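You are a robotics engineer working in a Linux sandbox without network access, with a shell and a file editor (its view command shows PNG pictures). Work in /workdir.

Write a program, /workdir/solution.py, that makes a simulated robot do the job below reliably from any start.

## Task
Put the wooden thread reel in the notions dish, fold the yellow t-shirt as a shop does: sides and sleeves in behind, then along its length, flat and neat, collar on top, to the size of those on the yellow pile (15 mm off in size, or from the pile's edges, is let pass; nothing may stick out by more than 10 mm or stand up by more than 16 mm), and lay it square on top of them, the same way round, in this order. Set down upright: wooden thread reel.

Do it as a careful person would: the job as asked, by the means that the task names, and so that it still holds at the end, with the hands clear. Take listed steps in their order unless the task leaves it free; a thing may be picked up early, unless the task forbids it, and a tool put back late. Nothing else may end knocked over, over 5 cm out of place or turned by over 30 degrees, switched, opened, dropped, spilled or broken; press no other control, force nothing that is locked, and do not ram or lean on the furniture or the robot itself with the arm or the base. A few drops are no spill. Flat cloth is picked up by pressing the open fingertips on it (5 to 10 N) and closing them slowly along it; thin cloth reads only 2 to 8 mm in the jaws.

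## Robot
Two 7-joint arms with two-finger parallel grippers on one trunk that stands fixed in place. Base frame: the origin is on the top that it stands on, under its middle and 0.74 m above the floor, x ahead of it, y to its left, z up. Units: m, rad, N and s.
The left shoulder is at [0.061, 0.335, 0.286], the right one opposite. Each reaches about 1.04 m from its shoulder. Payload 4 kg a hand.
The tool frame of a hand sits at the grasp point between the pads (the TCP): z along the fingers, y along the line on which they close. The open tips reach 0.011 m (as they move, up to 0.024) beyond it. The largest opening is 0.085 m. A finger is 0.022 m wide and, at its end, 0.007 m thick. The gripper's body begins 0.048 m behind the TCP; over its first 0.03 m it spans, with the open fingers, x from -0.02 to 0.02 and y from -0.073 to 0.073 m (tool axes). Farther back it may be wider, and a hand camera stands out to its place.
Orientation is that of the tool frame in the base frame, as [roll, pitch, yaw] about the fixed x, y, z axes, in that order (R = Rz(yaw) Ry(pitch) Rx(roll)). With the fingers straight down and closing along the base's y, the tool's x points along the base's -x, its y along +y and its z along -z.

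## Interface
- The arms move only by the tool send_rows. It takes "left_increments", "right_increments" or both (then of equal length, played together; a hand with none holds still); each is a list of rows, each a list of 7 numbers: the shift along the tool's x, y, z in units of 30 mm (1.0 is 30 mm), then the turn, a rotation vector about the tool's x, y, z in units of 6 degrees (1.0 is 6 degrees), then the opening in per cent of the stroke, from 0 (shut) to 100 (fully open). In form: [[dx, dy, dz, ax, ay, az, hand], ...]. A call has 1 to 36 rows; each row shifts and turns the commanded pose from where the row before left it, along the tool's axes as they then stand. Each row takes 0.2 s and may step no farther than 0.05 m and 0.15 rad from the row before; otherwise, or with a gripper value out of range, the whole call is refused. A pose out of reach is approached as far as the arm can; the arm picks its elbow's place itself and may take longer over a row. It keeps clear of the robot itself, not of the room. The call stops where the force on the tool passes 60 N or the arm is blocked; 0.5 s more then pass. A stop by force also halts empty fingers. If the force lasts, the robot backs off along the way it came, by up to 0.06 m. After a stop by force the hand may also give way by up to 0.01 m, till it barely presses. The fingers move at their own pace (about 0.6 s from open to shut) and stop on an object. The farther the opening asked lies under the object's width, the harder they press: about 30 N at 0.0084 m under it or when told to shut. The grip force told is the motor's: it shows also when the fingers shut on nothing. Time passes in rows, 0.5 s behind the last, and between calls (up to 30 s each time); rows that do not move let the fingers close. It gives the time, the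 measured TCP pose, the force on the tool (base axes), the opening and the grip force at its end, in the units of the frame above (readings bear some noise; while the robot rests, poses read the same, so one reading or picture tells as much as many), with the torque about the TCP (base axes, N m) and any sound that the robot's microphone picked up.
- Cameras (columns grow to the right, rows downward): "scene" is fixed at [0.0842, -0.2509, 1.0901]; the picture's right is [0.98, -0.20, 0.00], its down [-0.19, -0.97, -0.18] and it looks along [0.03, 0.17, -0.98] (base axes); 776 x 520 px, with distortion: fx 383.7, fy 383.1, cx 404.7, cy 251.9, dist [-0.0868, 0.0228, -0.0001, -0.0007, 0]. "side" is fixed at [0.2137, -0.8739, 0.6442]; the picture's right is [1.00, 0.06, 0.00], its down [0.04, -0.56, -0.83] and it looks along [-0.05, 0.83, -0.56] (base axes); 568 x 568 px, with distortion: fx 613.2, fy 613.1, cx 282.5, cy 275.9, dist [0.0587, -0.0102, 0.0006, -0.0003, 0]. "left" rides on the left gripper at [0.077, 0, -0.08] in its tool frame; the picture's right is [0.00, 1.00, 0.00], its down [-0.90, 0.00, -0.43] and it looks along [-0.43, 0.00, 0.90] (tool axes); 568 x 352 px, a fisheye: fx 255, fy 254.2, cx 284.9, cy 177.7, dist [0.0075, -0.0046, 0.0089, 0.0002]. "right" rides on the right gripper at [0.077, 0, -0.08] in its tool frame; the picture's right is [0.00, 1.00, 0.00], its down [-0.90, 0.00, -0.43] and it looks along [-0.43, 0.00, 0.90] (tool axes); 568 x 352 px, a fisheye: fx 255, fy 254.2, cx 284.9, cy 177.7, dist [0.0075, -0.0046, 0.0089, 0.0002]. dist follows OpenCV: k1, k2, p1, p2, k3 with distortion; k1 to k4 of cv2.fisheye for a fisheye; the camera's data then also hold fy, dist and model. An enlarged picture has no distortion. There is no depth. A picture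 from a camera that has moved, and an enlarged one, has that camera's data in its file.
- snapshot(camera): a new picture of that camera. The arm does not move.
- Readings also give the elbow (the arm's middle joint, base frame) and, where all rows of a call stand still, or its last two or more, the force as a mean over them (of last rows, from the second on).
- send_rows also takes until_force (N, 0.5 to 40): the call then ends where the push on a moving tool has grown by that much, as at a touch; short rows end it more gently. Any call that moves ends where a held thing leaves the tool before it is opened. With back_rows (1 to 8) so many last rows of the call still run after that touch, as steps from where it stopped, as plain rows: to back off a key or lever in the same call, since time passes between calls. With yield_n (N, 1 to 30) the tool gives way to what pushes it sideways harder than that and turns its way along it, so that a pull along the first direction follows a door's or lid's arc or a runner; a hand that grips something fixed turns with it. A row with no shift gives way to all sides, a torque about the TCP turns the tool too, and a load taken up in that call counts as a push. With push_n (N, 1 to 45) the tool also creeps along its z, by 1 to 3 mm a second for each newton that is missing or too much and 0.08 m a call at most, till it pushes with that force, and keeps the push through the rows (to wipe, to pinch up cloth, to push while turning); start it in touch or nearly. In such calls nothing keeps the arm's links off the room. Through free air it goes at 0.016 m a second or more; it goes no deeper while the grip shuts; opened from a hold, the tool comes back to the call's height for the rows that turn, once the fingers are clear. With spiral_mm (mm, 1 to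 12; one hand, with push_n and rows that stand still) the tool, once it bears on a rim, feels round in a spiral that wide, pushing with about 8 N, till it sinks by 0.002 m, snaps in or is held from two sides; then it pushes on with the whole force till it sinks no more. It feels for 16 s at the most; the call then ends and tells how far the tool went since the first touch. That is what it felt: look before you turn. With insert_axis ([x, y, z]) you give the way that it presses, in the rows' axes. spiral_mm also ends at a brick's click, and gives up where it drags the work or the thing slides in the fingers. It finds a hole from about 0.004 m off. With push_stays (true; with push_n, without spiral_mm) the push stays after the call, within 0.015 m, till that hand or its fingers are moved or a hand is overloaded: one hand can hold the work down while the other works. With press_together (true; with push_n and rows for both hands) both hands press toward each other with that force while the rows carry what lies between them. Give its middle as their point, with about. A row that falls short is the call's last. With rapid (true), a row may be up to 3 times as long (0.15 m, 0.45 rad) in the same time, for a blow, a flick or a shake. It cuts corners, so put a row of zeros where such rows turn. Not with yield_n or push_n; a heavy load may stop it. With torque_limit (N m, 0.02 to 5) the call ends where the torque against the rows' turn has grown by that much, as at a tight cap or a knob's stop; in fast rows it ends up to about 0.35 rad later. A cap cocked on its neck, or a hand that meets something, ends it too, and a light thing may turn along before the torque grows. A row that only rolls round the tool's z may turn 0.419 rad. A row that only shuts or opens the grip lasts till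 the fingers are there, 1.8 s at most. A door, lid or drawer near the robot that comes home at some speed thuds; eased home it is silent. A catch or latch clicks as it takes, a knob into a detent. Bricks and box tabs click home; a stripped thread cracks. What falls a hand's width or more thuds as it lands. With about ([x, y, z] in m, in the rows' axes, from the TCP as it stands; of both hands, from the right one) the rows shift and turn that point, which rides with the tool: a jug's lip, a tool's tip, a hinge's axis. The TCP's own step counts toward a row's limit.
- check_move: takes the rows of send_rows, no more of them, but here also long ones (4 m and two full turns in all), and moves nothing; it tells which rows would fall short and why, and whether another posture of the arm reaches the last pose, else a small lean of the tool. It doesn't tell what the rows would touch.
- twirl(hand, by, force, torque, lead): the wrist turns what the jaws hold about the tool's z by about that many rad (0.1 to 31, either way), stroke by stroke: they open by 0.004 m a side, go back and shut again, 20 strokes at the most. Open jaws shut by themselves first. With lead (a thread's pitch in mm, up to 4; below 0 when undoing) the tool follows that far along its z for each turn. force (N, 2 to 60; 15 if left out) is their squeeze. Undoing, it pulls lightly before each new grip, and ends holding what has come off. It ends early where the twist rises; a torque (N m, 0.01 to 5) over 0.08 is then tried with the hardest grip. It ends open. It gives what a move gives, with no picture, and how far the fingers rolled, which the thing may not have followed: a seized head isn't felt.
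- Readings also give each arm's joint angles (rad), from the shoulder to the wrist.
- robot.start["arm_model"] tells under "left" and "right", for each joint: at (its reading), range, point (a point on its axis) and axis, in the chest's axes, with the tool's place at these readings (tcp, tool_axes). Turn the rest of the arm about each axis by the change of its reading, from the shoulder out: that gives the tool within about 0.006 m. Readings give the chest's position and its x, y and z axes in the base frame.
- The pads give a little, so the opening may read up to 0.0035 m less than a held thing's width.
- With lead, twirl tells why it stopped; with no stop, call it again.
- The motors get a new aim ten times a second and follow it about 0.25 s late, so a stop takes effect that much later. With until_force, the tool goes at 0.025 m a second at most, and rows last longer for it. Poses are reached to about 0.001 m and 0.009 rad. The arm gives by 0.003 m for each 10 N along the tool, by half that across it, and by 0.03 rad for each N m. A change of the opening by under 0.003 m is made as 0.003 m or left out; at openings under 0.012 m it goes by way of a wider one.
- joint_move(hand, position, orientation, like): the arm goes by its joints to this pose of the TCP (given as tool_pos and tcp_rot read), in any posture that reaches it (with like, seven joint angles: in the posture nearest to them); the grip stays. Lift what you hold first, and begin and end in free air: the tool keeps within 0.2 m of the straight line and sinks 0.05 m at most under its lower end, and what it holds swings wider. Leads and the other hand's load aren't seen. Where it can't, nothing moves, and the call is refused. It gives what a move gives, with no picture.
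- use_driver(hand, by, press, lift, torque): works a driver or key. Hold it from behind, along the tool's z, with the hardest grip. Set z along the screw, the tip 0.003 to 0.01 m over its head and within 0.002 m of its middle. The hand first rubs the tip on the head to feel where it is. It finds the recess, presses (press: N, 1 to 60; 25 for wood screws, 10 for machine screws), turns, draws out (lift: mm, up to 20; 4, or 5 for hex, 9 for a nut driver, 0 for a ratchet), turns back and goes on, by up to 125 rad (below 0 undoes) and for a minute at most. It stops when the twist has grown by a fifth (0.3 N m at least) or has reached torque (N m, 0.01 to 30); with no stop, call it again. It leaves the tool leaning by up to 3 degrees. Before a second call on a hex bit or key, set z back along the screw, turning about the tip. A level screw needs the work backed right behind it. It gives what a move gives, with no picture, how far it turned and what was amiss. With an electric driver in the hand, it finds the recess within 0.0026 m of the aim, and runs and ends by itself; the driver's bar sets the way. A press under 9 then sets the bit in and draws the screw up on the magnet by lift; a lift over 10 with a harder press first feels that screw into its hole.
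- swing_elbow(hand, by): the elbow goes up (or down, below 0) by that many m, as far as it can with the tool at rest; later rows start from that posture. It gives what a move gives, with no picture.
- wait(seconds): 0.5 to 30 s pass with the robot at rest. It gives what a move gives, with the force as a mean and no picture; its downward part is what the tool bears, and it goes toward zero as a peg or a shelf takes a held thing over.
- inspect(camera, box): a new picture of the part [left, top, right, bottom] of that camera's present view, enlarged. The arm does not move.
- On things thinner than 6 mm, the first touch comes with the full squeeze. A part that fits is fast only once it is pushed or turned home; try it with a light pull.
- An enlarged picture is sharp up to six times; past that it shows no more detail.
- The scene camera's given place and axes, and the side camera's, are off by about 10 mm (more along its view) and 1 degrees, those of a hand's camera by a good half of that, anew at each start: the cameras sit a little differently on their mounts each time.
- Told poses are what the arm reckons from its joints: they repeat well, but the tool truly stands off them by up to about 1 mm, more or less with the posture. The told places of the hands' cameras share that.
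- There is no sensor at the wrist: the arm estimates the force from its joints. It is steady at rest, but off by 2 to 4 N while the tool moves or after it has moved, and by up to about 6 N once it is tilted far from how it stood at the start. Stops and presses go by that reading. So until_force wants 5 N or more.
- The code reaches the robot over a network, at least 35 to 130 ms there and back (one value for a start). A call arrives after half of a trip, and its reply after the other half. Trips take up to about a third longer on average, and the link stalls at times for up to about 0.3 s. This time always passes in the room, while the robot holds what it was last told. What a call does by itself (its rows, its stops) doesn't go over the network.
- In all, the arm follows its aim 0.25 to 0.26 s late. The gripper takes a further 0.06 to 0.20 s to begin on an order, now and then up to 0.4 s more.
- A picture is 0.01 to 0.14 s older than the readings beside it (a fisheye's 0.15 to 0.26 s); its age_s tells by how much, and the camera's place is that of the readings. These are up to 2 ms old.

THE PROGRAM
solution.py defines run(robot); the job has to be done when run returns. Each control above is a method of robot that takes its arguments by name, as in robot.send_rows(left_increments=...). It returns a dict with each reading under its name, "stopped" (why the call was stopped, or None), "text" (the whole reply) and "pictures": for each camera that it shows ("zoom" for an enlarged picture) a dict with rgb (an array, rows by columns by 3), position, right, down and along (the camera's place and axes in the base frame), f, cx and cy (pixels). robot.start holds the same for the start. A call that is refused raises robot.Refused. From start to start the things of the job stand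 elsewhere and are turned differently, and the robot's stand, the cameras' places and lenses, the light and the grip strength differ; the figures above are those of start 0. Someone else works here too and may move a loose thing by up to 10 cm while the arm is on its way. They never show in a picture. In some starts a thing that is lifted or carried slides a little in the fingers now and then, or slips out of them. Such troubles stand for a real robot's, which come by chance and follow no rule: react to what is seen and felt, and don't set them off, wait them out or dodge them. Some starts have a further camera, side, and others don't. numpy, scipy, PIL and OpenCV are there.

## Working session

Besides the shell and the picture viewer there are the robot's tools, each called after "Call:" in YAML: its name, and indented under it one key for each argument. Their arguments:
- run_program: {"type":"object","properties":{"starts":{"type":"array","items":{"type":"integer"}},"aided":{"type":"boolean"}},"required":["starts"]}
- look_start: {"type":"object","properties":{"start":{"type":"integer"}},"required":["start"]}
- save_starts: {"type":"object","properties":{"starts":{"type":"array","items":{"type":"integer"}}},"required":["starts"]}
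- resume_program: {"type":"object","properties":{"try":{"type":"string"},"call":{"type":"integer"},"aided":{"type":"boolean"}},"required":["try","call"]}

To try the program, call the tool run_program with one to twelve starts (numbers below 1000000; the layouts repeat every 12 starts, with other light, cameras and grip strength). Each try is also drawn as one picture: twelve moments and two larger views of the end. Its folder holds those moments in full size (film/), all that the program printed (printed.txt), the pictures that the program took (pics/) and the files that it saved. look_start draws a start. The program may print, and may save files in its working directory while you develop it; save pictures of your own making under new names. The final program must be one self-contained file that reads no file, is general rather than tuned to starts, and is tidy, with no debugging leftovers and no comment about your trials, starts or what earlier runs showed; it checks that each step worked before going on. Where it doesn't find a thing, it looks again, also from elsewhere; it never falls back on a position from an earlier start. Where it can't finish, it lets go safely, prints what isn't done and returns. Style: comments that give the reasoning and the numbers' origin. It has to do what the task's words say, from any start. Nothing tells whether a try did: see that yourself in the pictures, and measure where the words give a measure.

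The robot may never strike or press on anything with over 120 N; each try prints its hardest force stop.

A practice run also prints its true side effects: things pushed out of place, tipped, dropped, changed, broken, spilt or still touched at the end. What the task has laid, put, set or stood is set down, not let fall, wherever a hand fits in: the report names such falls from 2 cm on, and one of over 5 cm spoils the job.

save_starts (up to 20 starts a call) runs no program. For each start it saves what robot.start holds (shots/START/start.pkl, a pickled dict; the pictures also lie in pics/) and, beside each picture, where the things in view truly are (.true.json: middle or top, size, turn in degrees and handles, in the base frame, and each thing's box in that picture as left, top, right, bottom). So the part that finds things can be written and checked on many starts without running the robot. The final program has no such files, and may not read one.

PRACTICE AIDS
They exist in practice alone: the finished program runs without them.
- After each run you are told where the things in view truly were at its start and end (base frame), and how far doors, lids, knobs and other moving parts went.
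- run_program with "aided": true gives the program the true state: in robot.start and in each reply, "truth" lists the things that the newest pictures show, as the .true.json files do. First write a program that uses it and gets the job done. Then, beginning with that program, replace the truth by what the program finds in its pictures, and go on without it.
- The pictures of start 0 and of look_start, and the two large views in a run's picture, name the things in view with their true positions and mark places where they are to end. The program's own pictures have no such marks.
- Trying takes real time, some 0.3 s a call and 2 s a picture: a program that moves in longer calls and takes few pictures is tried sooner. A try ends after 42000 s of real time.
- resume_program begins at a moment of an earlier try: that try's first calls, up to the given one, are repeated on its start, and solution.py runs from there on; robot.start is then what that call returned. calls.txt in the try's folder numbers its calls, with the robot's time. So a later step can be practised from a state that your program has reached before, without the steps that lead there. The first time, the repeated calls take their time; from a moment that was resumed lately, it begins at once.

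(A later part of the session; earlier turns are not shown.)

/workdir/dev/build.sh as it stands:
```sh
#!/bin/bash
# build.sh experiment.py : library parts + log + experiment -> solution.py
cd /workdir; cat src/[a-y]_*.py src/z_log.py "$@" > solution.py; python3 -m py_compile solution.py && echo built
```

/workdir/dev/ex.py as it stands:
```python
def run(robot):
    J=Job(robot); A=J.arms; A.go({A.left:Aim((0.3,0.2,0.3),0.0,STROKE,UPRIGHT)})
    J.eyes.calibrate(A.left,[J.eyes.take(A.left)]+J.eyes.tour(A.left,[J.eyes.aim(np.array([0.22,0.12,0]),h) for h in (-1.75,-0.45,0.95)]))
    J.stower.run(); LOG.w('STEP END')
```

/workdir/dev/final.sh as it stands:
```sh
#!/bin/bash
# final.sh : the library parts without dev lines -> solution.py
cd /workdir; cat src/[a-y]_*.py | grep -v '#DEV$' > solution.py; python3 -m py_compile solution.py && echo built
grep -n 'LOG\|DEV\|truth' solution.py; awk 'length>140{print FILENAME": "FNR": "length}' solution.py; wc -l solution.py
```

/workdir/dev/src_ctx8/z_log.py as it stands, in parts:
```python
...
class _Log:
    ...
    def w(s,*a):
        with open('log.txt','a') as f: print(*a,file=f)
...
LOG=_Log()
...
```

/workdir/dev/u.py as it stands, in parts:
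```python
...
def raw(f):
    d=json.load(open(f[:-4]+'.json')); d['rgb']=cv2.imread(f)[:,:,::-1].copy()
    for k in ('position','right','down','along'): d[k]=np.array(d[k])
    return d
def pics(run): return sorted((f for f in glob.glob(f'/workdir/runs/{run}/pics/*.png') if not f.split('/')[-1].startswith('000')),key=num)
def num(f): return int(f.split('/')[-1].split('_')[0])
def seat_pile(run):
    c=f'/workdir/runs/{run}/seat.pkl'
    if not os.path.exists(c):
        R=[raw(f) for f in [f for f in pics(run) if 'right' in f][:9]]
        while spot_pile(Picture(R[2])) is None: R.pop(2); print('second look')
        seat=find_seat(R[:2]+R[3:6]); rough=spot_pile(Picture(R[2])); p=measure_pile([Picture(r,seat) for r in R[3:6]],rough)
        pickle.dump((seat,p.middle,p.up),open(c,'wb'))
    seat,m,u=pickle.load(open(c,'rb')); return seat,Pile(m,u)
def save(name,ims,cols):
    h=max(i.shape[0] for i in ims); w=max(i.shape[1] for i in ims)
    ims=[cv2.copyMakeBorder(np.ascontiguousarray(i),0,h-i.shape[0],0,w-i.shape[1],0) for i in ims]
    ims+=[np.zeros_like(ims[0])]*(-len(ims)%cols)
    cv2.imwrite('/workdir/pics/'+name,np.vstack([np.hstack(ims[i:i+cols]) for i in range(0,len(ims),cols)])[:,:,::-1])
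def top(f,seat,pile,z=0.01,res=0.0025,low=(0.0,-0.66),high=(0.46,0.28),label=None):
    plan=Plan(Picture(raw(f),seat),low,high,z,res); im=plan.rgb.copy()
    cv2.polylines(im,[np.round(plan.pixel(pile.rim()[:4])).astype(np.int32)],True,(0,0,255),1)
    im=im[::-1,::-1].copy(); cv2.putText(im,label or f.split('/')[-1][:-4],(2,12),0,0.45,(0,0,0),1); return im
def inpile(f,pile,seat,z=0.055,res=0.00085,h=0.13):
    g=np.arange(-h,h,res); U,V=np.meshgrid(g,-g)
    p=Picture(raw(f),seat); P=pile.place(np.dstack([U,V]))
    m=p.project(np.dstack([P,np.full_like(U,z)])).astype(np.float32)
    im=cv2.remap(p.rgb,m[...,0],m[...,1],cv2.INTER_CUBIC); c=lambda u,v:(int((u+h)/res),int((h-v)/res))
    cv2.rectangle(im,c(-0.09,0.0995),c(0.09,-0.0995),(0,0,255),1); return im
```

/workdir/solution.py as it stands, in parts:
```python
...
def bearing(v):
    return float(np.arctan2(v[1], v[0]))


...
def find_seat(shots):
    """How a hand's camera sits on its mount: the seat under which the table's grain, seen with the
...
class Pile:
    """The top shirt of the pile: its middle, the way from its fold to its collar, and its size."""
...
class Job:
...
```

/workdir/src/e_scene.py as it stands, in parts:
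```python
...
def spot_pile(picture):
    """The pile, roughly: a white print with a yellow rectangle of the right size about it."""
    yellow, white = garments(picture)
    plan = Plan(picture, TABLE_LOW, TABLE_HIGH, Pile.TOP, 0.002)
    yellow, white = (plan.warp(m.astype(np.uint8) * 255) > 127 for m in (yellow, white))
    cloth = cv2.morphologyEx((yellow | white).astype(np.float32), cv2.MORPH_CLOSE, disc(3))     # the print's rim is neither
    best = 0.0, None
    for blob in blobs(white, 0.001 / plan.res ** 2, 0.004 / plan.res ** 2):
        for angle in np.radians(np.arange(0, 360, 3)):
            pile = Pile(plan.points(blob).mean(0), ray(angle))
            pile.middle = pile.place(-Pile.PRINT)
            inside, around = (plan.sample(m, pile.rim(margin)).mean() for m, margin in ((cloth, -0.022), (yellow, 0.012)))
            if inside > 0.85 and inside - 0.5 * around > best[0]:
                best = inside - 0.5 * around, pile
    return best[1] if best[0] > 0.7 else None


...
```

```bash
cd /workdir; sed -i 's/if inside > 0.85 and inside/if inside > 0.8 and inside/' src/e_scene.py; dev/final.sh
cat src/z_log.py; cat dev/e29.py; grep -n "" runs/047_start70/calls.txt | awk 'NR>100 && NR<200' | cut -c1-110 | grep -n -i "snap\|joint" | head -40
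```

```text
built
1639 solution.py

import time as _t
class _Log:
    def __init__(s): s.t0=_t.time(); s.n=0; s.f=None
    def w(s,*a):
        with open('log.txt','a') as f: print(*a,file=f)
    def reply(s,A,what,hands):
        r=A.reply; s.w(f"[{r['clock']:.1f} r{_t.time()-s.t0:.0f}] {what} {r['stopped'] or ''}")
        for l in r['text'].split('\n'):
            if l.strip() and not l.startswith(('clock','left_','right_','chest','left joints allow','right joints allow')): s.w('    >>',l[:300])
        for h in hands:
            n=h.name; s.w(f"    {n[0].upper()} {np.round(r[n+'_tool_pos'],3).tolist()} F{r[n+'_force']} gap {r[n+'_finger_gap']*1000:.1f} gf {r[n+'_grasp_force']} q{np.round(r[n+'_joint angles'],2).tolist()}")
    def truth(s,r,name='yellow t-shirt'):
        for t in (r.get('truth') or []):
            if t.get('name')==name: return t
    def img(s,name,im):
        s.n+=1; cv2.imwrite(f'd{s.n:02d}_{name}.jpg',np.ascontiguousarray(im[:,:,::-1]) if im.ndim==3 else im,[1,92])
LOG=_Log()
_W=(255,255,255)
_DENSE=np.vstack([np.linspace(a,b,20) for a,b in zip(SHIRT,np.roll(SHIRT,-1,0))])
def _seen(r):
    t=LOG.truth(r)
    if t: LOG.t=t; LOG.w('    T',t['own_corners'],'neck',t['neck'],'open',t['lies_open'],'top',t['top_z'],t['corners'])
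def _draw(view,pts=(),lie=None):
    plan=view.plan; im=plan.rgb.copy()
    c,_=cv2.findContours(view.mask.astype(np.uint8),cv2.RETR_LIST,cv2.CHAIN_APPROX_NONE); cv2.drawContours(im,c,-1,(0,90,255),1)
    if lie is not None: cv2.polylines(im,[np.round(plan.pixel(lie.place(_DENSE))).astype(np.int32)],True,(255,0,255),1)
    marks=[(p,_W) for p in pts]
    if LOG.t: marks+=list(zip(LOG.t['own_corners']+[LOG.t['neck']],[(255,0,0),(255,0,255),(0,160,0),(0,255,255),(0,0,0)]))
    for p,col in marks: cv2.circle(im,tuple(int(round(v)) for v in plan.pixel(p)),3,col,1)
    return im[::-1,::-1]
def _view(view): LOG.last=view; LOG.img('v',_draw(view))
def _mark(view,aims,lie=None): LOG.n-=1; LOG.img('v',_draw(view,[a.pos for a in aims.values()],lie))
def _step(t): LOG.steps.append(t[:60]); LOG.w('STEP',t)
def _side(T):
    if LOG.zoom: LOG.w('    T ZOOM'); LOG.seen(T.arms.robot.inspect(camera='side',box=[60,160,460,560]))
LOG.t=None; LOG.steps=[]; LOG.zoom=False
LOG.seen,LOG.view,LOG.mark,LOG.step,LOG.side=_seen,_view,_mark,_step,_side


LOG.lie=None; LOG.until=1300
def _limit(T):
    if T.arms.reply['clock']>LOG.until: raise GiveUp('time')
def _stack(T,S,tag='pats'):
    t=LOG.t; pile=T.pile; mm=lambda p:(pile.own(np.array(p[:2]))*1000).round().astype(int).tolist()
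    LOG.w('N',tag,'over',(S.overhang*1000).round(),'beyond',(S.beyond*1000).round(),'print',S.print is not None and (S.print*1000).round(),'med/top',round(S.median,4),round(S.top,4),len(S.heights),'peaks',np.round(S.peaks(Pile.TOP+0.027),3).tolist())
    if t: LOG.w('N  true',[mm(p) for p in t['own_corners']+[t['neck']]],t['top_z'],[mm(p) for p in t['corners']]); LOG.w('FULL',t)
LOG.limit,LOG.stack,LOG.survey=_limit,_stack,lambda T,tag:_stack(T,T.survey(),tag)
def run(robot):
    Job(robot).run()
    LOG.w('STEP END'); print(''.join(s[0] for s in LOG.steps))
7:107:107 214.3 s joint_move
8:108:108 217.1 s joint_move
10:110:110 218.5 s snapshot
19:119:119 240.7 s snapshot
26:126:126 257.4 s snapshot
31:131:131 271.0 s joint_move
33:133:133 272.4 s snapshot
44:144:144 297.3 s snapshot
47:147:147 301.2 s snapshot
50:150:150 305.1 s snapshot
53:153:153 315.5 s joint_move
55:155:155 316.9 s snapshot
76:176:176 364.5 s snapshot
79:179:179 368.3 s snapshot
82:182:182 372.2 s snapshot
85:185:185 381.8 s joint_move
87:187:187 383.2 s snapshot
```

```bash
cd /workdir; cat > dev/mk47.py <<'E'
# mk47.py RUN 'python lines' : experiment for a clean unaided run (seat and pile from its pictures), -> solution.py
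import sys,subprocess
exec(open('/workdir/dev/u.py').read())
seat,pile=seat_pile(sys.argv[1])
left=find_seat([raw(f) for f in [f for f in pics(sys.argv[1]) if 'left' in f][:4]])
body='\n'.join('    '+l for l in sys.argv[2].split('\n'))
open('/workdir/dev/ex.py','w').write(f'''
def run(robot):
    J=Job(robot); T=J.tailor; A=J.arms; L,R=A.left,A.right; LOG.until=1e9
    J.eyes.seats={{L:np.array({left.tolist()}),R:np.array({seat.tolist()})}}
    T.pile=Pile({pile.middle.tolist()},{pile.up.tolist()})
    LOG.w('pile',T.pile.middle,np.degrees(bearing(T.pile.up))-90,J.eyes.seats.values())
{body}
    LOG.w('STEP END')
''')
subprocess.run(['/workdir/dev/build.sh','dev/ex.py'])
E
sed -n 105,127p runs/047_start70/calls.txt | cut -c1-100
python3 dev/mk47.py 047_start70 'T.fold_length(); T.press_creases(); bare=Stack(J.find_pile(),T.pile); T.lay_on_pile(); print(T.flatten(bare))'
```

```text
105 207.9 s send_rows
106 212.5 s send_rows
107 214.3 s joint_move
108 217.1 s joint_move
109 218.4 s wait
110 218.5 s snapshot
111 219.1 s check_move
112 224.4 s send_rows
113 226.2 s send_rows
114 227.6 s send_rows
115 233.0 s send_rows
116 235.1 s send_rows
117 239.3 s send_rows
118 240.6 s wait
119 240.7 s snapshot
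120 246.5 s send_rows
121 246.7 s check_move
122 249.5 s send_rows
123 251.3 s send_rows
124 255.9 s send_rows
125 257.2 s wait
126 257.4 s snapshot
127 260.0 s send_rows
built
```

Call:
resume_program:
  try: "047_start70"
  call: 117
  aided: true

```text
start 70: the program ran to its end; ended at 390 s after 77 calls; force stops 0; side effects: none; picture: runs/048_start70/film.png
truly, at the start (base frame, m): wooden thread reel middle [0.17, 0.323, 0.025], turned 118.0 degrees; notions dish top [0.3, 0.355, 0.004], turned 111.0 degrees; yellow t-shirt middle [0.236, -0.138, 0.029], its own corners (two of the hem, then the upper outer ends) [[0.297, -0.122, 0.002], [0.27, -0.183, 0.002], [0.233, -0.224, 0.004], [0.215, -0.108, 0.001]], the middle of its top edge [0.221, -0.198, 0.027], 22% lying open; folded yellow t-shirt middle [0.232, 0.095, 0.03], turned 61.0 degrees; red bobbins drawer middle [0.195, 0.6, 0.354], slid to 0.0 (shut 0.0, open 0.129); folded yellow t-shirt middle [0.246, 0.097, 0.01], turned 58.0 degrees; red thread drawer middle [0.195, 0.6, 0.262], slid to 0.0 (shut 0.0, open 0.129); red beads drawer middle [0.195, 0.6, 0.17], slid to 0.0 (shut 0.0, open 0.129); pink thread drawer middle [0.195, 0.715, 0.262], slid to 0.0 (shut 0.0, open 0.129); notions dish middle [0.3, 0.355, 0.014], turned 111.0 degrees; red buttons drawer middle [0.195, 0.6, 0.078], slid to 0.0 (shut 0.0, open 0.129); pink beads drawer middle [0.195, 0.715, 0.17], slid to 0.0 (shut 0.0, open 0.129)
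truly, at the end (base frame, m): wooden thread reel middle [0.298, 0.355, 0.029], turned 129.0 degrees; notions dish top [0.3, 0.355, 0.004], turned 111.0 degrees; yellow t-shirt middle [0.234, 0.09, 0.052], its own corners (two of the hem, then the upper outer ends) [[0.126, 0.08, 0.046], [0.21, 0.191, 0.047], [0.199, 0.087, 0.046], [0.22, 0.142, 0.056]], the middle of its top edge [0.136, 0.125, 0.042], 30% lying open; folded yellow t-shirt middle [0.232, 0.095, 0.03], turned 61.0 degrees; folded yellow t-shirt middle [0.246, 0.097, 0.01], turned 58.0 degrees; red thread drawer middle [0.195, 0.6, 0.262], slid to 0.0 (shut 0.0, open 0.129); red bobbins drawer middle [0.195, 0.6, 0.354], slid to 0.0 (shut 0.0, open 0.129); notions dish middle [0.3, 0.355, 0.014], turned 111.0 degrees; red beads drawer middle [0.195, 0.6, 0.17], slid to 0.0 (shut 0.0, open 0.129); red buttons drawer middle [0.195, 0.6, 0.078], slid to 0.0 (shut 0.0, open 0.129); pink thread drawer middle [0.195, 0.715, 0.262], slid to 0.0 (shut 0.0, open 0.129); pink beads drawer middle [0.195, 0.715, 0.17], slid to 0.0 (shut 0.0, open 0.129)
truly, parts that move: red bobbins drawer slides from 0 (shut) to 129 (open) mm: 0 at the start, 0 to 0 on the way, 0 at the end; red thread drawer slides from 0 (shut) to 129 (open) mm: 0 at the start, 0 to 0 on the way, 0 at the end; red beads drawer slides from 0 (shut) to 129 (open) mm: 0 at the start, 0 to 0 on the way, 0 at the end; pink thread drawer slides from 0 (shut) to 129 (open) mm: 0 at the start, 0 to 0 on the way, 0 at the end; red buttons drawer slides from 0 (shut) to 129 (open) mm: 0 at the start, 0 to 0 on the way, 0 at the end; pink beads drawer slides from 0 (shut) to 129 (open) mm: 0 at the start, 0 to 0 on the way, 0 at the end; pink buttons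 drawer slides from 0 (shut) to 129 (open) mm: 0 at the start, 0 to 0 on the way, 0 at the end; dress form torso turns from 0 (shut) to 360 (open) degrees: -0 at the start, -0 to -0 on the way, -0 at the end
True
```

```bash
cd /workdir; grep -v "^    [LR] \|^\[" runs/048_start70/log.txt | cut -c1-260 | grep -v FULL; grep -A2 "go 6 rows" runs/048_start70/log.txt | cut -c1-120; ls runs/048_start70 runs/048_start70/pics
```

```text
pile [0.23140076 0.09571314] 61.02474259478754 dict_values([array([ 4.17444740e-05, -4.90225787e-03,  3.18368872e-03, -3.36151503e-04,
        3.50979261e-03,  2.76833960e-04]), array([-0.00058345,  0.00244566,  0.02414569, -0.005674  ,  0.00257826,
       -0.00332419])])
    T [[0.275, -0.054, 0.02], [0.326, -0.081, 0.018], [0.274, -0.347, 0.021], [0.348, -0.354, 0.016]] neck [0.276, -0.427, 0.002] open 0.52 top 0.025 [[0.207, -0.42, 0.01], [0.377, -0.421, 0.01], [0.364, -0.058, 0.01], [0.221, -0.058, 0.014]]
size 0.381 [0.172 0.175 0.171 0.17  0.168 0.164 0.16  0.155 0.15  0.147] 0.0 89
TIGHT 0.0034 [(0.0068, 5.3)] [(0.0036, 21.1)]
    T [[0.271, -0.06, 0.167], [0.35, -0.086, 0.141], [0.271, -0.16, 0.021], [0.346, -0.166, 0.016]] neck [0.276, -0.241, 0.002] open 0.34 top 0.167 [[0.207, -0.235, 0.01], [0.377, -0.232, 0.01], [0.38, -0.033, 0.018], [0.213, -0.036, 0.019]]
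collar [ 0.2905 -0.195 ] [ 0.305      -0.07709653]
    T [[0.262, -0.27, 0.004], [0.332, -0.233, 0.006], [0.27, -0.18, 0.011], [0.345, -0.173, 0.012]] neck [0.277, -0.247, 0.002] open 0.28 top 0.045 [[0.212, -0.079, 0.015], [0.221, -0.268, 0.009], [0.38, -0.234, 0.003], [0.382, -0.082, 0.012]]
size 0.196 [0.172 0.168 0.17  0.17  0.168 0.168 0.17  0.17  0.173 0.175] 0.0 90
    T [[0.265, -0.276, 0.002], [0.336, -0.235, 0.006], [0.272, -0.188, 0.012], [0.342, -0.177, 0.01]] neck [0.28, -0.253, 0.002] open 0.29 top 0.041 [[0.199, -0.097, 0.011], [0.224, -0.276, 0.008], [0.36, -0.26, 0.002], [0.376, -0.078, 0.007]]
    T [[0.265, -0.276, 0.002], [0.336, -0.235, 0.006], [0.272, -0.188, 0.012], [0.342, -0.177, 0.01]] neck [0.28, -0.253, 0.002] open 0.29 top 0.041 [[0.199, -0.097, 0.011], [0.224, -0.276, 0.008], [0.36, -0.26, 0.002], [0.376, -0.078, 0.007]]
    T [[0.265, -0.276, 0.002], [0.336, -0.235, 0.006], [0.272, -0.188, 0.012], [0.342, -0.177, 0.01]] neck [0.28, -0.253, 0.002] open 0.29 top 0.041 [[0.199, -0.097, 0.011], [0.224, -0.276, 0.008], [0.36, -0.26, 0.002], [0.376, -0.078, 0.007]]
sides [-0.08043803  0.08352987] [-0.03568647  0.03509006]
pile [0.23099258 0.09541181] 61.2607250753 dict_values([array([ 4.17444740e-05, -4.90225787e-03,  3.18368872e-03, -3.36151503e-04,
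        3.50979261e-03,  2.76833960e-04]), array([-0.00058345,  0.00244566,  0.02414569, -0.005674  ,  0.00257826,
       -0.00332419])])
    T [[0.265, -0.276, 0.002], [0.336, -0.235, 0.006], [0.272, -0.188, 0.012], [0.342, -0.177, 0.01]] neck [0.28, -0.253, 0.002] open 0.29 top 0.041 [[0.199, -0.097, 0.011], [0.224, -0.276, 0.008], [0.36, -0.26, 0.002], [0.376, -0.078, 0.007]]
size 0.195 [0.173 0.174 0.174 0.176 0.174 0.17  0.171 0.171 0.172 0.174] 0.0 93
    T [[0.126, 0.081, 0.046], [0.21, 0.189, 0.05], [0.201, 0.088, 0.046], [0.22, 0.144, 0.06]] neck [0.136, 0.125, 0.041] open 0.3 top 0.077 [[0.112, 0.052, 0.039], [0.261, -0.021, 0.055], [0.341, 0.131, 0.071], [0.201, 0.21, 0.051]]
    T [[0.126, 0.081, 0.046], [0.21, 0.189, 0.05], [0.201, 0.088, 0.046], [0.22, 0.144, 0.06]] neck [0.136, 0.125, 0.041] open 0.3 top 0.077 [[0.112, 0.052, 0.039], [0.261, -0.021, 0.055], [0.341, 0.131, 0.071], [0.201, 0.21, 0.051]]
    T [[0.126, 0.081, 0.046], [0.21, 0.189, 0.05], [0.201, 0.088, 0.046], [0.22, 0.144, 0.06]] neck [0.136, 0.125, 0.041] open 0.3 top 0.077 [[0.112, 0.052, 0.039], [0.261, -0.021, 0.055], [0.341, 0.131, 0.071], [0.201, 0.21, 0.051]]
N laid over [-1. -9.  6. -5.] beyond [1. 3. 6. 2.] print [-19. -44.] med/top 0.0639 0.075 6970 peaks [[0.06, -0.037], [-0.06, -0.055], [0.048, 0.017], [-0.06, -0.014]]
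N  true [[-63, 85], [72, 63], [-21, 23], [37, 33], [-20, 98]] 0.077 [[-95, 83], [-88, -82], [84, -79], [86, 81]]
    T [[0.126, 0.08, 0.046], [0.21, 0.191, 0.047], [0.199, 0.087, 0.046], [0.22, 0.142, 0.056]] neck [0.136, 0.125, 0.042] open 0.3 top 0.07 [[0.11, 0.053, 0.039], [0.274, -0.022, 0.052], [0.343, 0.129, 0.061], [0.199, 0.21, 0.051]]
    T [[0.126, 0.08, 0.046], [0.21, 0.191, 0.047], [0.199, 0.087, 0.046], [0.22, 0.142, 0.056]] neck [0.136, 0.125, 0.042] open 0.3 top 0.07 [[0.11, 0.053, 0.039], [0.274, -0.022, 0.052], [0.343, 0.129, 0.061], [0.199, 0.21, 0.051]]
    T [[0.126, 0.08, 0.046], [0.21, 0.191, 0.047], [0.199, 0.087, 0.046], [0.22, 0.142, 0.056]] neck [0.136, 0.125, 0.042] open 0.3 top 0.07 [[0.11, 0.053, 0.039], [0.274, -0.022, 0.052], [0.343, 0.129, 0.061], [0.199, 0.21, 0.051]]
N pats over [-2. -9.  7. -5.] beyond [1. 3. 7. 3.] print [-19. -45.] med/top 0.0612 0.0687 8881 peaks [[-0.06, -0.021]]
N  true [[-64, 85], [74, 64], [-23, 24], [36, 32], [-20, 98]] 0.07 [[-95, 86], [-82, -94], [83, -82], [85, 83]]
STEP END
[252.2 r1253] go 6 rows {} arrived=True 
    L [0.24, -0.062, 0.029] F[0.3, -1.6, 11.2] gap 6.8 gf 5.3 q[0.78, 0.78, -0.58, 1.92, 0.79, 0.65, 1.28]
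    R [0.357, -0.069, 0.03] F[0.7, -3.9, 17.1] gap 2.9 gf 8.1 q[0.72, 0.66, 0.04, 2.0, -0.12, 0.52, -0.59]
--
[287.2 r1486] go 6 rows {} arrived=True 
    L [0.374, -0.142, 0.061] F[0.9, -0.1, 1.0] gap 29.5 gf 0.1 q[0.76, 0.96, -0.28, 1.2, 0.07, 1.12, -0.98]
    R [0.214, -0.14, 0.063] F[0.2, -0.6, -1.1] gap 29.5 gf 0.0 q[0.84, 0.43, -0.31, 2.48, 0.82, 0.4, -1.91]
--
[315.5 r1540] go 6 rows {} arrived=True 
    L [0.421, 0.202, 0.283] F[1.6, 0.8, 1.1] gap 85.1 gf 0.0 q[0.1, 0.22, -0.3, 1.7, 0.07, 1.23, -0.42]
    R [0.299, -0.31, 0.364] F[-0.1, -0.2, 0.8] gap 85.1 gf 0.1 q[-0.55, -0.2, -0.48, 1.82, -0.09, 1.49, 0.08]
--
[328.6 r1605] go 6 rows {} arrived=True 
    L [0.363, -0.088, 0.032] F[1.8, -1.1, 12.8] gap 6.8 gf 30.1 q[0.67, 0.91, -0.32, 1.44, 0.11, 0.93, -1.02]
    R [0.214, -0.099, 0.031] F[-1.3, -1.2, 10.3] gap 6.8 gf 13.1 q[0.89, 0.57, -0.36, 2.48, 1.46, 0.36, -2.57]
--
[380.6 r1887] go 6 rows {} arrived=True 
    R [0.19, -0.001, 0.284] F[0.6, -0.1, -1.1] gap 84.8 gf 0.1 q[0.19, 0.27, -0.98, 1.78, -0.02, 1.19, -1.6]
    T [[0.126, 0.08, 0.046], [0.21, 0.191, 0.047], [0.199, 0.087, 0.046], [0.22, 0.142, 0.056]] neck [0.136, 0.125, 0.04
runs/048_start70:
calls.txt
d01_v.jpg
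d02_v.jpg
d03_v.jpg
d04_v.jpg
film
film.png
log.txt
pics
printed.txt
solution.py

runs/048_start70/pics:
151_right.json
151_right.png
160_right.json
160_right.png
168_right.json
168_right.png
181_right.json
181_right.png
184_right.json
184_right.png
187_right.json
187_right.png
193_right.json
193_right.png
206_right.json
206_right.png
209_right.json
209_right.png
213_right.json
213_right.png
227_right.json
227_right.png
230_right.json
230_right.png
233_right.json
233_right.png
```

```bash
cd /workdir; python3 - <<'E'
import os
exec(open('/workdir/dev/u.py').read())
seat,pile=seat_pile('047_start70')
F=pics('048_start70'); g=lambda n:[f for f in F if num(f)==n][0]
ims=[top(g(n),seat,pile,0.012,0.001,(0.17,-0.32),(0.42,0.0)) for n in (151,168,193)]+[inpile(g(n),pile,seat) for n in (227,230,233)]
save('a.png',ims,3)
E
```

```text
(no output)
```

View /workdir/pics/a.png

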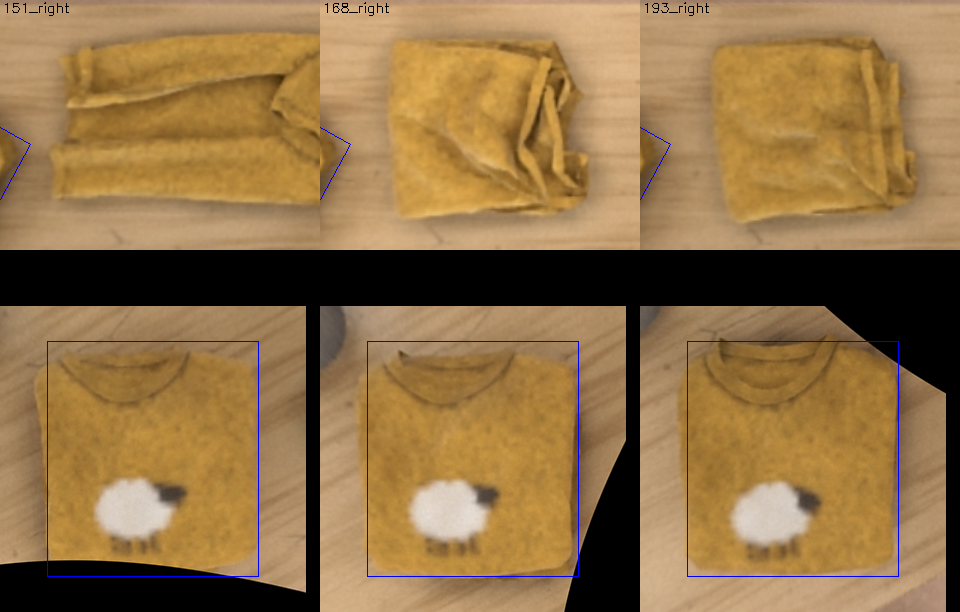

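```bash
cd /workdir; cat dev/lays.py; for r in runs/04[25]_start*; do echo -n "$r "; grep "^N  true" $r/log.txt | tail -1 | cut -c1-140; done; for r in runs/045_start*; do echo "$r"; grep "^N pats" $r/log.txt | cut -c1-100; done
```

```text
# lays.py RUN... : every survey of an unaided run, measured again; saves runs/RUN/lays.pkl
exec(open('/workdir/dev/u.py').read())
def lays(run):
    c=f'/workdir/runs/{run}/lays.pkl'
    if os.path.exists(c): return pickle.load(open(c,'rb'))
    seat,pile=seat_pile(run); F=[f for f in pics(run) if 'right' in f]
    P=np.array([json.load(open(f[:-4]+'.json'))['position'] for f in F]); out=[]; i=9; new=True; k=min(range(3,7),key=lambda k:np.linalg.norm(P[k,:2]-pile.place((-0.1,-0.105))))
    while i<len(F)-2:
        if np.abs(P[i:i+3]-P[k:k+3]).max()<0.04:
            T=[Picture(raw(f),seat) for f in F[i:i+3]]; S=Stack(T,pile)
            if S.median<Pile.TOP+0.007:
                pile=measure_pile(T,pile) or pile; new=True
            else:
                d=dict(files=F[i:i+3],before=F[:i],pile=(pile.middle,pile.up),over=S.overhang,beyond=S.beyond,print=S.print,median=S.median,top=S.top,neat=bool(S.neat()))
                if new: out.append(d)
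                else: d['before']=out[-1]['before']; out[-1]=d
                new=False
            i+=3
        else: i+=1
    pickle.dump(out,open(c,'wb')); return out
if __name__=='__main__':
  for run in sys.argv[1:]:
    for k,d in enumerate(lays(run)):
        mm=lambda a:None if a is None else (np.array(a)*1000).round().astype(int).tolist()
        print(run[4:],k,num(d['files'][0]),'OK ' if d['neat'] else 'REJ','over',mm(d['over']),'beyond',mm(d['beyond']),'print',mm(d['print']),'med/top',round(d['median'],4),round(d['top'],4),'pile',mm(d['pile'][0]),round(np.degrees(bearing(d['pile'][1]))-90))
runs/042_start36 runs/042_start37 N  true [[-52, 69], [31, 63], [-36, 19], [37, 25], [-8, 97]] 0.073 [[-93, 83], [-81, -97], [85, -90], [77, 90]]
runs/042_start38 N  true [[-68, 85], [90, 74], [5, 22], [36, 14], [-22, 79]] 0.073 [[90, 74], [-105, 74], [-92, -101], [77, -93]]
runs/042_start39 N  true [[-55, 69], [84, 85], [-19, 7], [37, 34], [-4, 102]] 0.072 [[-87, 84], [-88, -88], [84, -80], [84, 85]]
runs/042_start40 N  true [[-59, 93], [54, 62], [-7, 25], [47, 23], [-3, 102]] 0.071 [[98, 79], [-86, 88], [-86, -84], [83, -91]]
runs/042_start41 N  true [[-45, 93], [41, 80], [-19, 3], [44, 28], [0, 84]] 0.068 [[-97, 77], [-76, -101], [82, -100], [74, 79]]
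runs/042_start42 N  true [[-42, 94], [50, 74], [-16, 5], [43, 28], [7, 93]] 0.068 [[-95, 77], [-91, -86], [78, -101], [95, 67]]
runs/042_start43 N  true [[-71, 82], [56, 65], [1, -1], [26, 45], [5, 107]] 0.071 [[84, 83], [-89, 96], [-90, -86], [89, -91]]
runs/042_start44 runs/042_start45 N  true [[-34, 86], [37, 76], [-22, 30], [49, 31], [-1, 97]] 0.071 [[-87, 87], [-88, -86], [80, -90], [88, 80]]
runs/042_start46 N  true [[-68, 76], [94, 69], [-22, 12], [49, 18], [-8, 93]] 0.071 [[-84, 86], [-85, -94], [81, -86], [99, 73]]
runs/042_start47 N  true [[-42, 80], [55, 70], [-8, 10], [33, 7], [-10, 96]] 0.068 [[-86, 87], [-97, -88], [73, -95], [87, 70]]
runs/045_start48 N  true [[-71, 58], [91, 39], [1, 33], [44, 40], [3, 105]] 0.069 [[102, 92], [-74, 101], [-85, -84], [85, -89]]
runs/045_start49 N  true [[-53, 52], [21, 66], [-22, 25], [27, 28], [-17, 96]] 0.07 [[-92, 81], [-83, -101], [83, -91], [83, 75]]
runs/045_start50 runs/045_start51 N  true [[-32, 84], [43, 82], [-34, 13], [52, 14], [-2, 88]] 0.067 [[-85, 79], [-86, -92], [81, -97], [82, 74]]
runs/045_start52 N  true [[-48, 78], [45, 72], [-19, 14], [56, 29], [7, 105]] 0.071 [[98, 79], [-70, 99], [-82, -83], [82, -91]]
runs/045_start53 N  true [[-40, 73], [39, 76], [-25, 5], [47, 35], [-8, 97]] 0.069 [[-84, 85], [-76, -97], [81, -94], [83, 78]]
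runs/045_start54 N  true [[-52, 69], [51, 83], [-19, 11], [48, 42], [7, 100]] 0.068 [[-79, 93], [-84, -95], [84, -88], [90, 90]]
runs/045_start55 N  true [[-39, 84], [44, 69], [-31, 12], [53, 46], [5, 104]] 0.07 [[85, 88], [-80, 96], [-76, -87], [86, -82]]
runs/045_start56 N  true [[-32, 93], [44, 63], [23, -16], [53, 35], [3, 100]] 0.073 [[86, 82], [-82, 90], [-80, -84], [87, -84]]
runs/045_start57 N  true [[-69, 87], [41, 63], [-34, 5], [46, 23], [5, 96]] 0.07 [[-80, 89], [-88, -88], [84, -101], [80, 87]]
runs/045_start58 N  true [[-33, 24], [35, 55], [-11, 16], [36, 32], [-11, 103]] 0.072 [[-86, 90], [-83, -99], [92, -89], [83, 89]]
runs/045_start59 N  true [[-39, 87], [55, 88], [-25, 17], [52, 18], [-4, 87]] 0.066 [[-95, 77], [-78, -99], [83, -93], [94, 74]]
runs/045_start48
N pats over [ 8. -7.  2. -2.] beyond [8. 7. 5. 2.] print [-18. -29.] med/top 0.0643 0.0758 9748 peak
N pats over [ 9. -8.  2. -1.] beyond [9. 7. 5. 2.] print [-16. -30.] med/top 0.0628 0.0758 9926 peak
N pats over [ 9. -8.  2. -1.] beyond [10.  7.  5.  2.] print [-16. -30.] med/top 0.0633 0.0755 9871 
N pats over [ 12. -10.  -2.   1.] beyond [13.  5. -2.  2.] print [-10. -26.] med/top 0.0621 0.0699 9
runs/045_start49
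N pats over [1. 4. 5. 5.] beyond [4. 7. 4. 6.] print [-11. -54.] med/top 0.0651 0.0749 10112 peaks [
N pats over [1. 3. 6. 8.] beyond [4. 6. 6. 8.] print [-11. -55.] med/top 0.0648 0.0721 10397 peaks [
N pats over [0. 2. 8. 8.] beyond [4. 5. 8. 8.] print [-12. -55.] med/top 0.0648 0.07 10329 peaks [[-
runs/045_start50
runs/045_start51
N pats over [ 1. -5. -3.  1.] beyond [ 3. -1. -2.  1.] print [-11. -57.] med/top 0.0605 0.0667 10211
runs/045_start52
N pats over [ 4. -8. -2. -1.] beyond [6. 5. 0. 1.] print [-11. -39.] med/top 0.0626 0.0713 9764 peak
N pats over [ 5. -9. -2. -1.] beyond [7. 4. 0. 2.] print [-11. -39.] med/top 0.0623 0.0704 9921 peak
N pats over [ 5. -8. -2. -1.] beyond [7. 5. 0. 2.] print [-11. -39.] med/top 0.0617 0.0696 10005 pea
runs/045_start53
N pats over [ 8. -1. -7. -0.] beyond [14.  7. -1.  3.] print [-12. -44.] med/top 0.0604 0.0679 10365
N pats over [-2. -5.  2.  1.] beyond [5. 4. 3. 3.] print [-20. -53.] med/top 0.0592 0.0656 10384 pea
runs/045_start54
N pats over [ 4. -5.  7. -1.] beyond [5. 6. 9. 2.] print [-11. -40.] med/top 0.0618 0.0673 10681 pea
runs/045_start55
N pats over [-4. -9. -5. -8.] beyond [ 4.  8. -2.  2.] print [-16. -34.] med/top 0.0629 0.0713 9297 
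N pats over [-4. -9. -5. -9.] beyond [ 4.  8. -2.  1.] print [-16. -34.] med/top 0.0621 0.0691 9469 
runs/045_start56
N pats over [14. -7. -3. -4.] beyond [14.  6. -3.  2.] print [-15. -40.] med/top 0.0616 0.07 10896 p
N pats over [15. -7. -3. -4.] beyond [15.  6. -3.  2.] print [-14. -40.] med/top 0.061 0.0682 10938 
N pats over [-0. -5. -5. -4.] beyond [ 3.  5. -2.  2.] print [-12. -42.] med/top 0.0645 0.0761 9222 
N pats over [-1. -5. -5. -4.] beyond [ 3.  5. -3.  2.] print [-11. -42.] med/top 0.0645 0.0746 9525 
N pats over [-1. -6. -5. -4.] beyond [ 3.  5. -3.  2.] print [-12. -42.] med/top 0.0646 0.0744 9505 
runs/045_start57
N pats over [ 0. -5.  3.  4.] beyond [3. 4. 4. 4.] print [ -8. -51.] med/top 0.0634 0.0695 9878 peak
runs/045_start58
N pats over [ 1. -4.  3.  3.] beyond [ 4. 13.  4.  4.] print [-15. -40.] med/top 0.0633 0.0729 10019
N pats over [ 0. -4.  3.  4.] beyond [ 4. 12.  5.  5.] print [-17. -41.] med/top 0.0626 0.0727 10147
N pats over [ 0. -4.  4.  5.] beyond [ 3. 11.  4.  6.] print [-18. -43.] med/top 0.0629 0.0717 10312
runs/045_start59
N pats over [ 2. -8.  1. -0.] beyond [ 4. -4.  2.  3.] print [-11. -61.] med/top 0.0598 0.0666 10404
```

```bash
cd /workdir; dev/final.sh; cat dev/t16.py; timeout 500 python3 dev/t16.py 045_start51 29 2>&1 | tail -8; python3 -m pyflakes solution.py 2>&1 | head
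```

```text
built
1639 solution.py
# dry run of solution.py on the recorded pictures of a run (in order)
import sys,glob,importlib.util,numpy as np,time
sys.path.insert(0,'/workdir/dev'); from dry import Fake; from cam import load
import json,cv2
spec=importlib.util.spec_from_file_location('sol','/workdir/solution.py'); m=importlib.util.module_from_spec(spec); spec.loader.exec_module(m)
fs=sorted(f for f in glob.glob(f'/workdir/runs/{sys.argv[1]}/pics/*.png') if 'zoom' not in f and not f.split('/')[-1].startswith('000'))
class F(Fake):
    def check_move(s,**k): return {'text':'every row is in reach'}
    def send_rows(s,**k):
        r=Fake.send_rows(s,**k)
        for h in ('left','right'):
            r[h+'_grasp_force']=20
            if h=='left' and s.n<9 and abs(r[h+'_finger_gap']-0.030)<0.001: r[h+'_finger_gap']=0.035
        r['stopped']=None; return r
    def snapshot(s,camera):
        while s.skip and s.skip[0]==s.n: s.skip.pop(0); s.n+=3
        f=fs[s.n]; s.n+=1
        assert camera in f,(camera,f)
        d=json.load(open(f[:-4]+'.json')); d['rgb']=cv2.imread(f)[:,:,::-1].copy()
        for k in ('position','right','down','along'): d[k]=np.array(d[k])
        print(f.split('/')[-1][:-4],end=' ',flush=True); return {**s.r,'pictures':{camera:d}}
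r=F(pic=fs[0][:-4]); r.n=0; r.skip=[int(a) for a in sys.argv[2:]]; t=time.time(); m.run(r); print('\nused',r.n,'of',len(fs),r.r['clock'],time.time()-t)
006_left 010_left 013_left 017_left 021_left 024_left 033_left 040_left 045_right 049_right 052_right 056_right 059_right 063_right 066_right 071_right 083_right 094_left 108_right 122_right 139_right 153_right 166_right 175_right 183_right 195_right 199_right 202_right 207_right 242_right 246_right 249_right 253_left 
used 36 of 36 311.40000000000003 6.63361382484436
python3.13: No module named pyflakes
```

```bash
cd /workdir; cp solution.py dev/final_049.py; rm -rf dev/src_ctx9; cp -r src dev/src_ctx9
```

```text
(no output)
```

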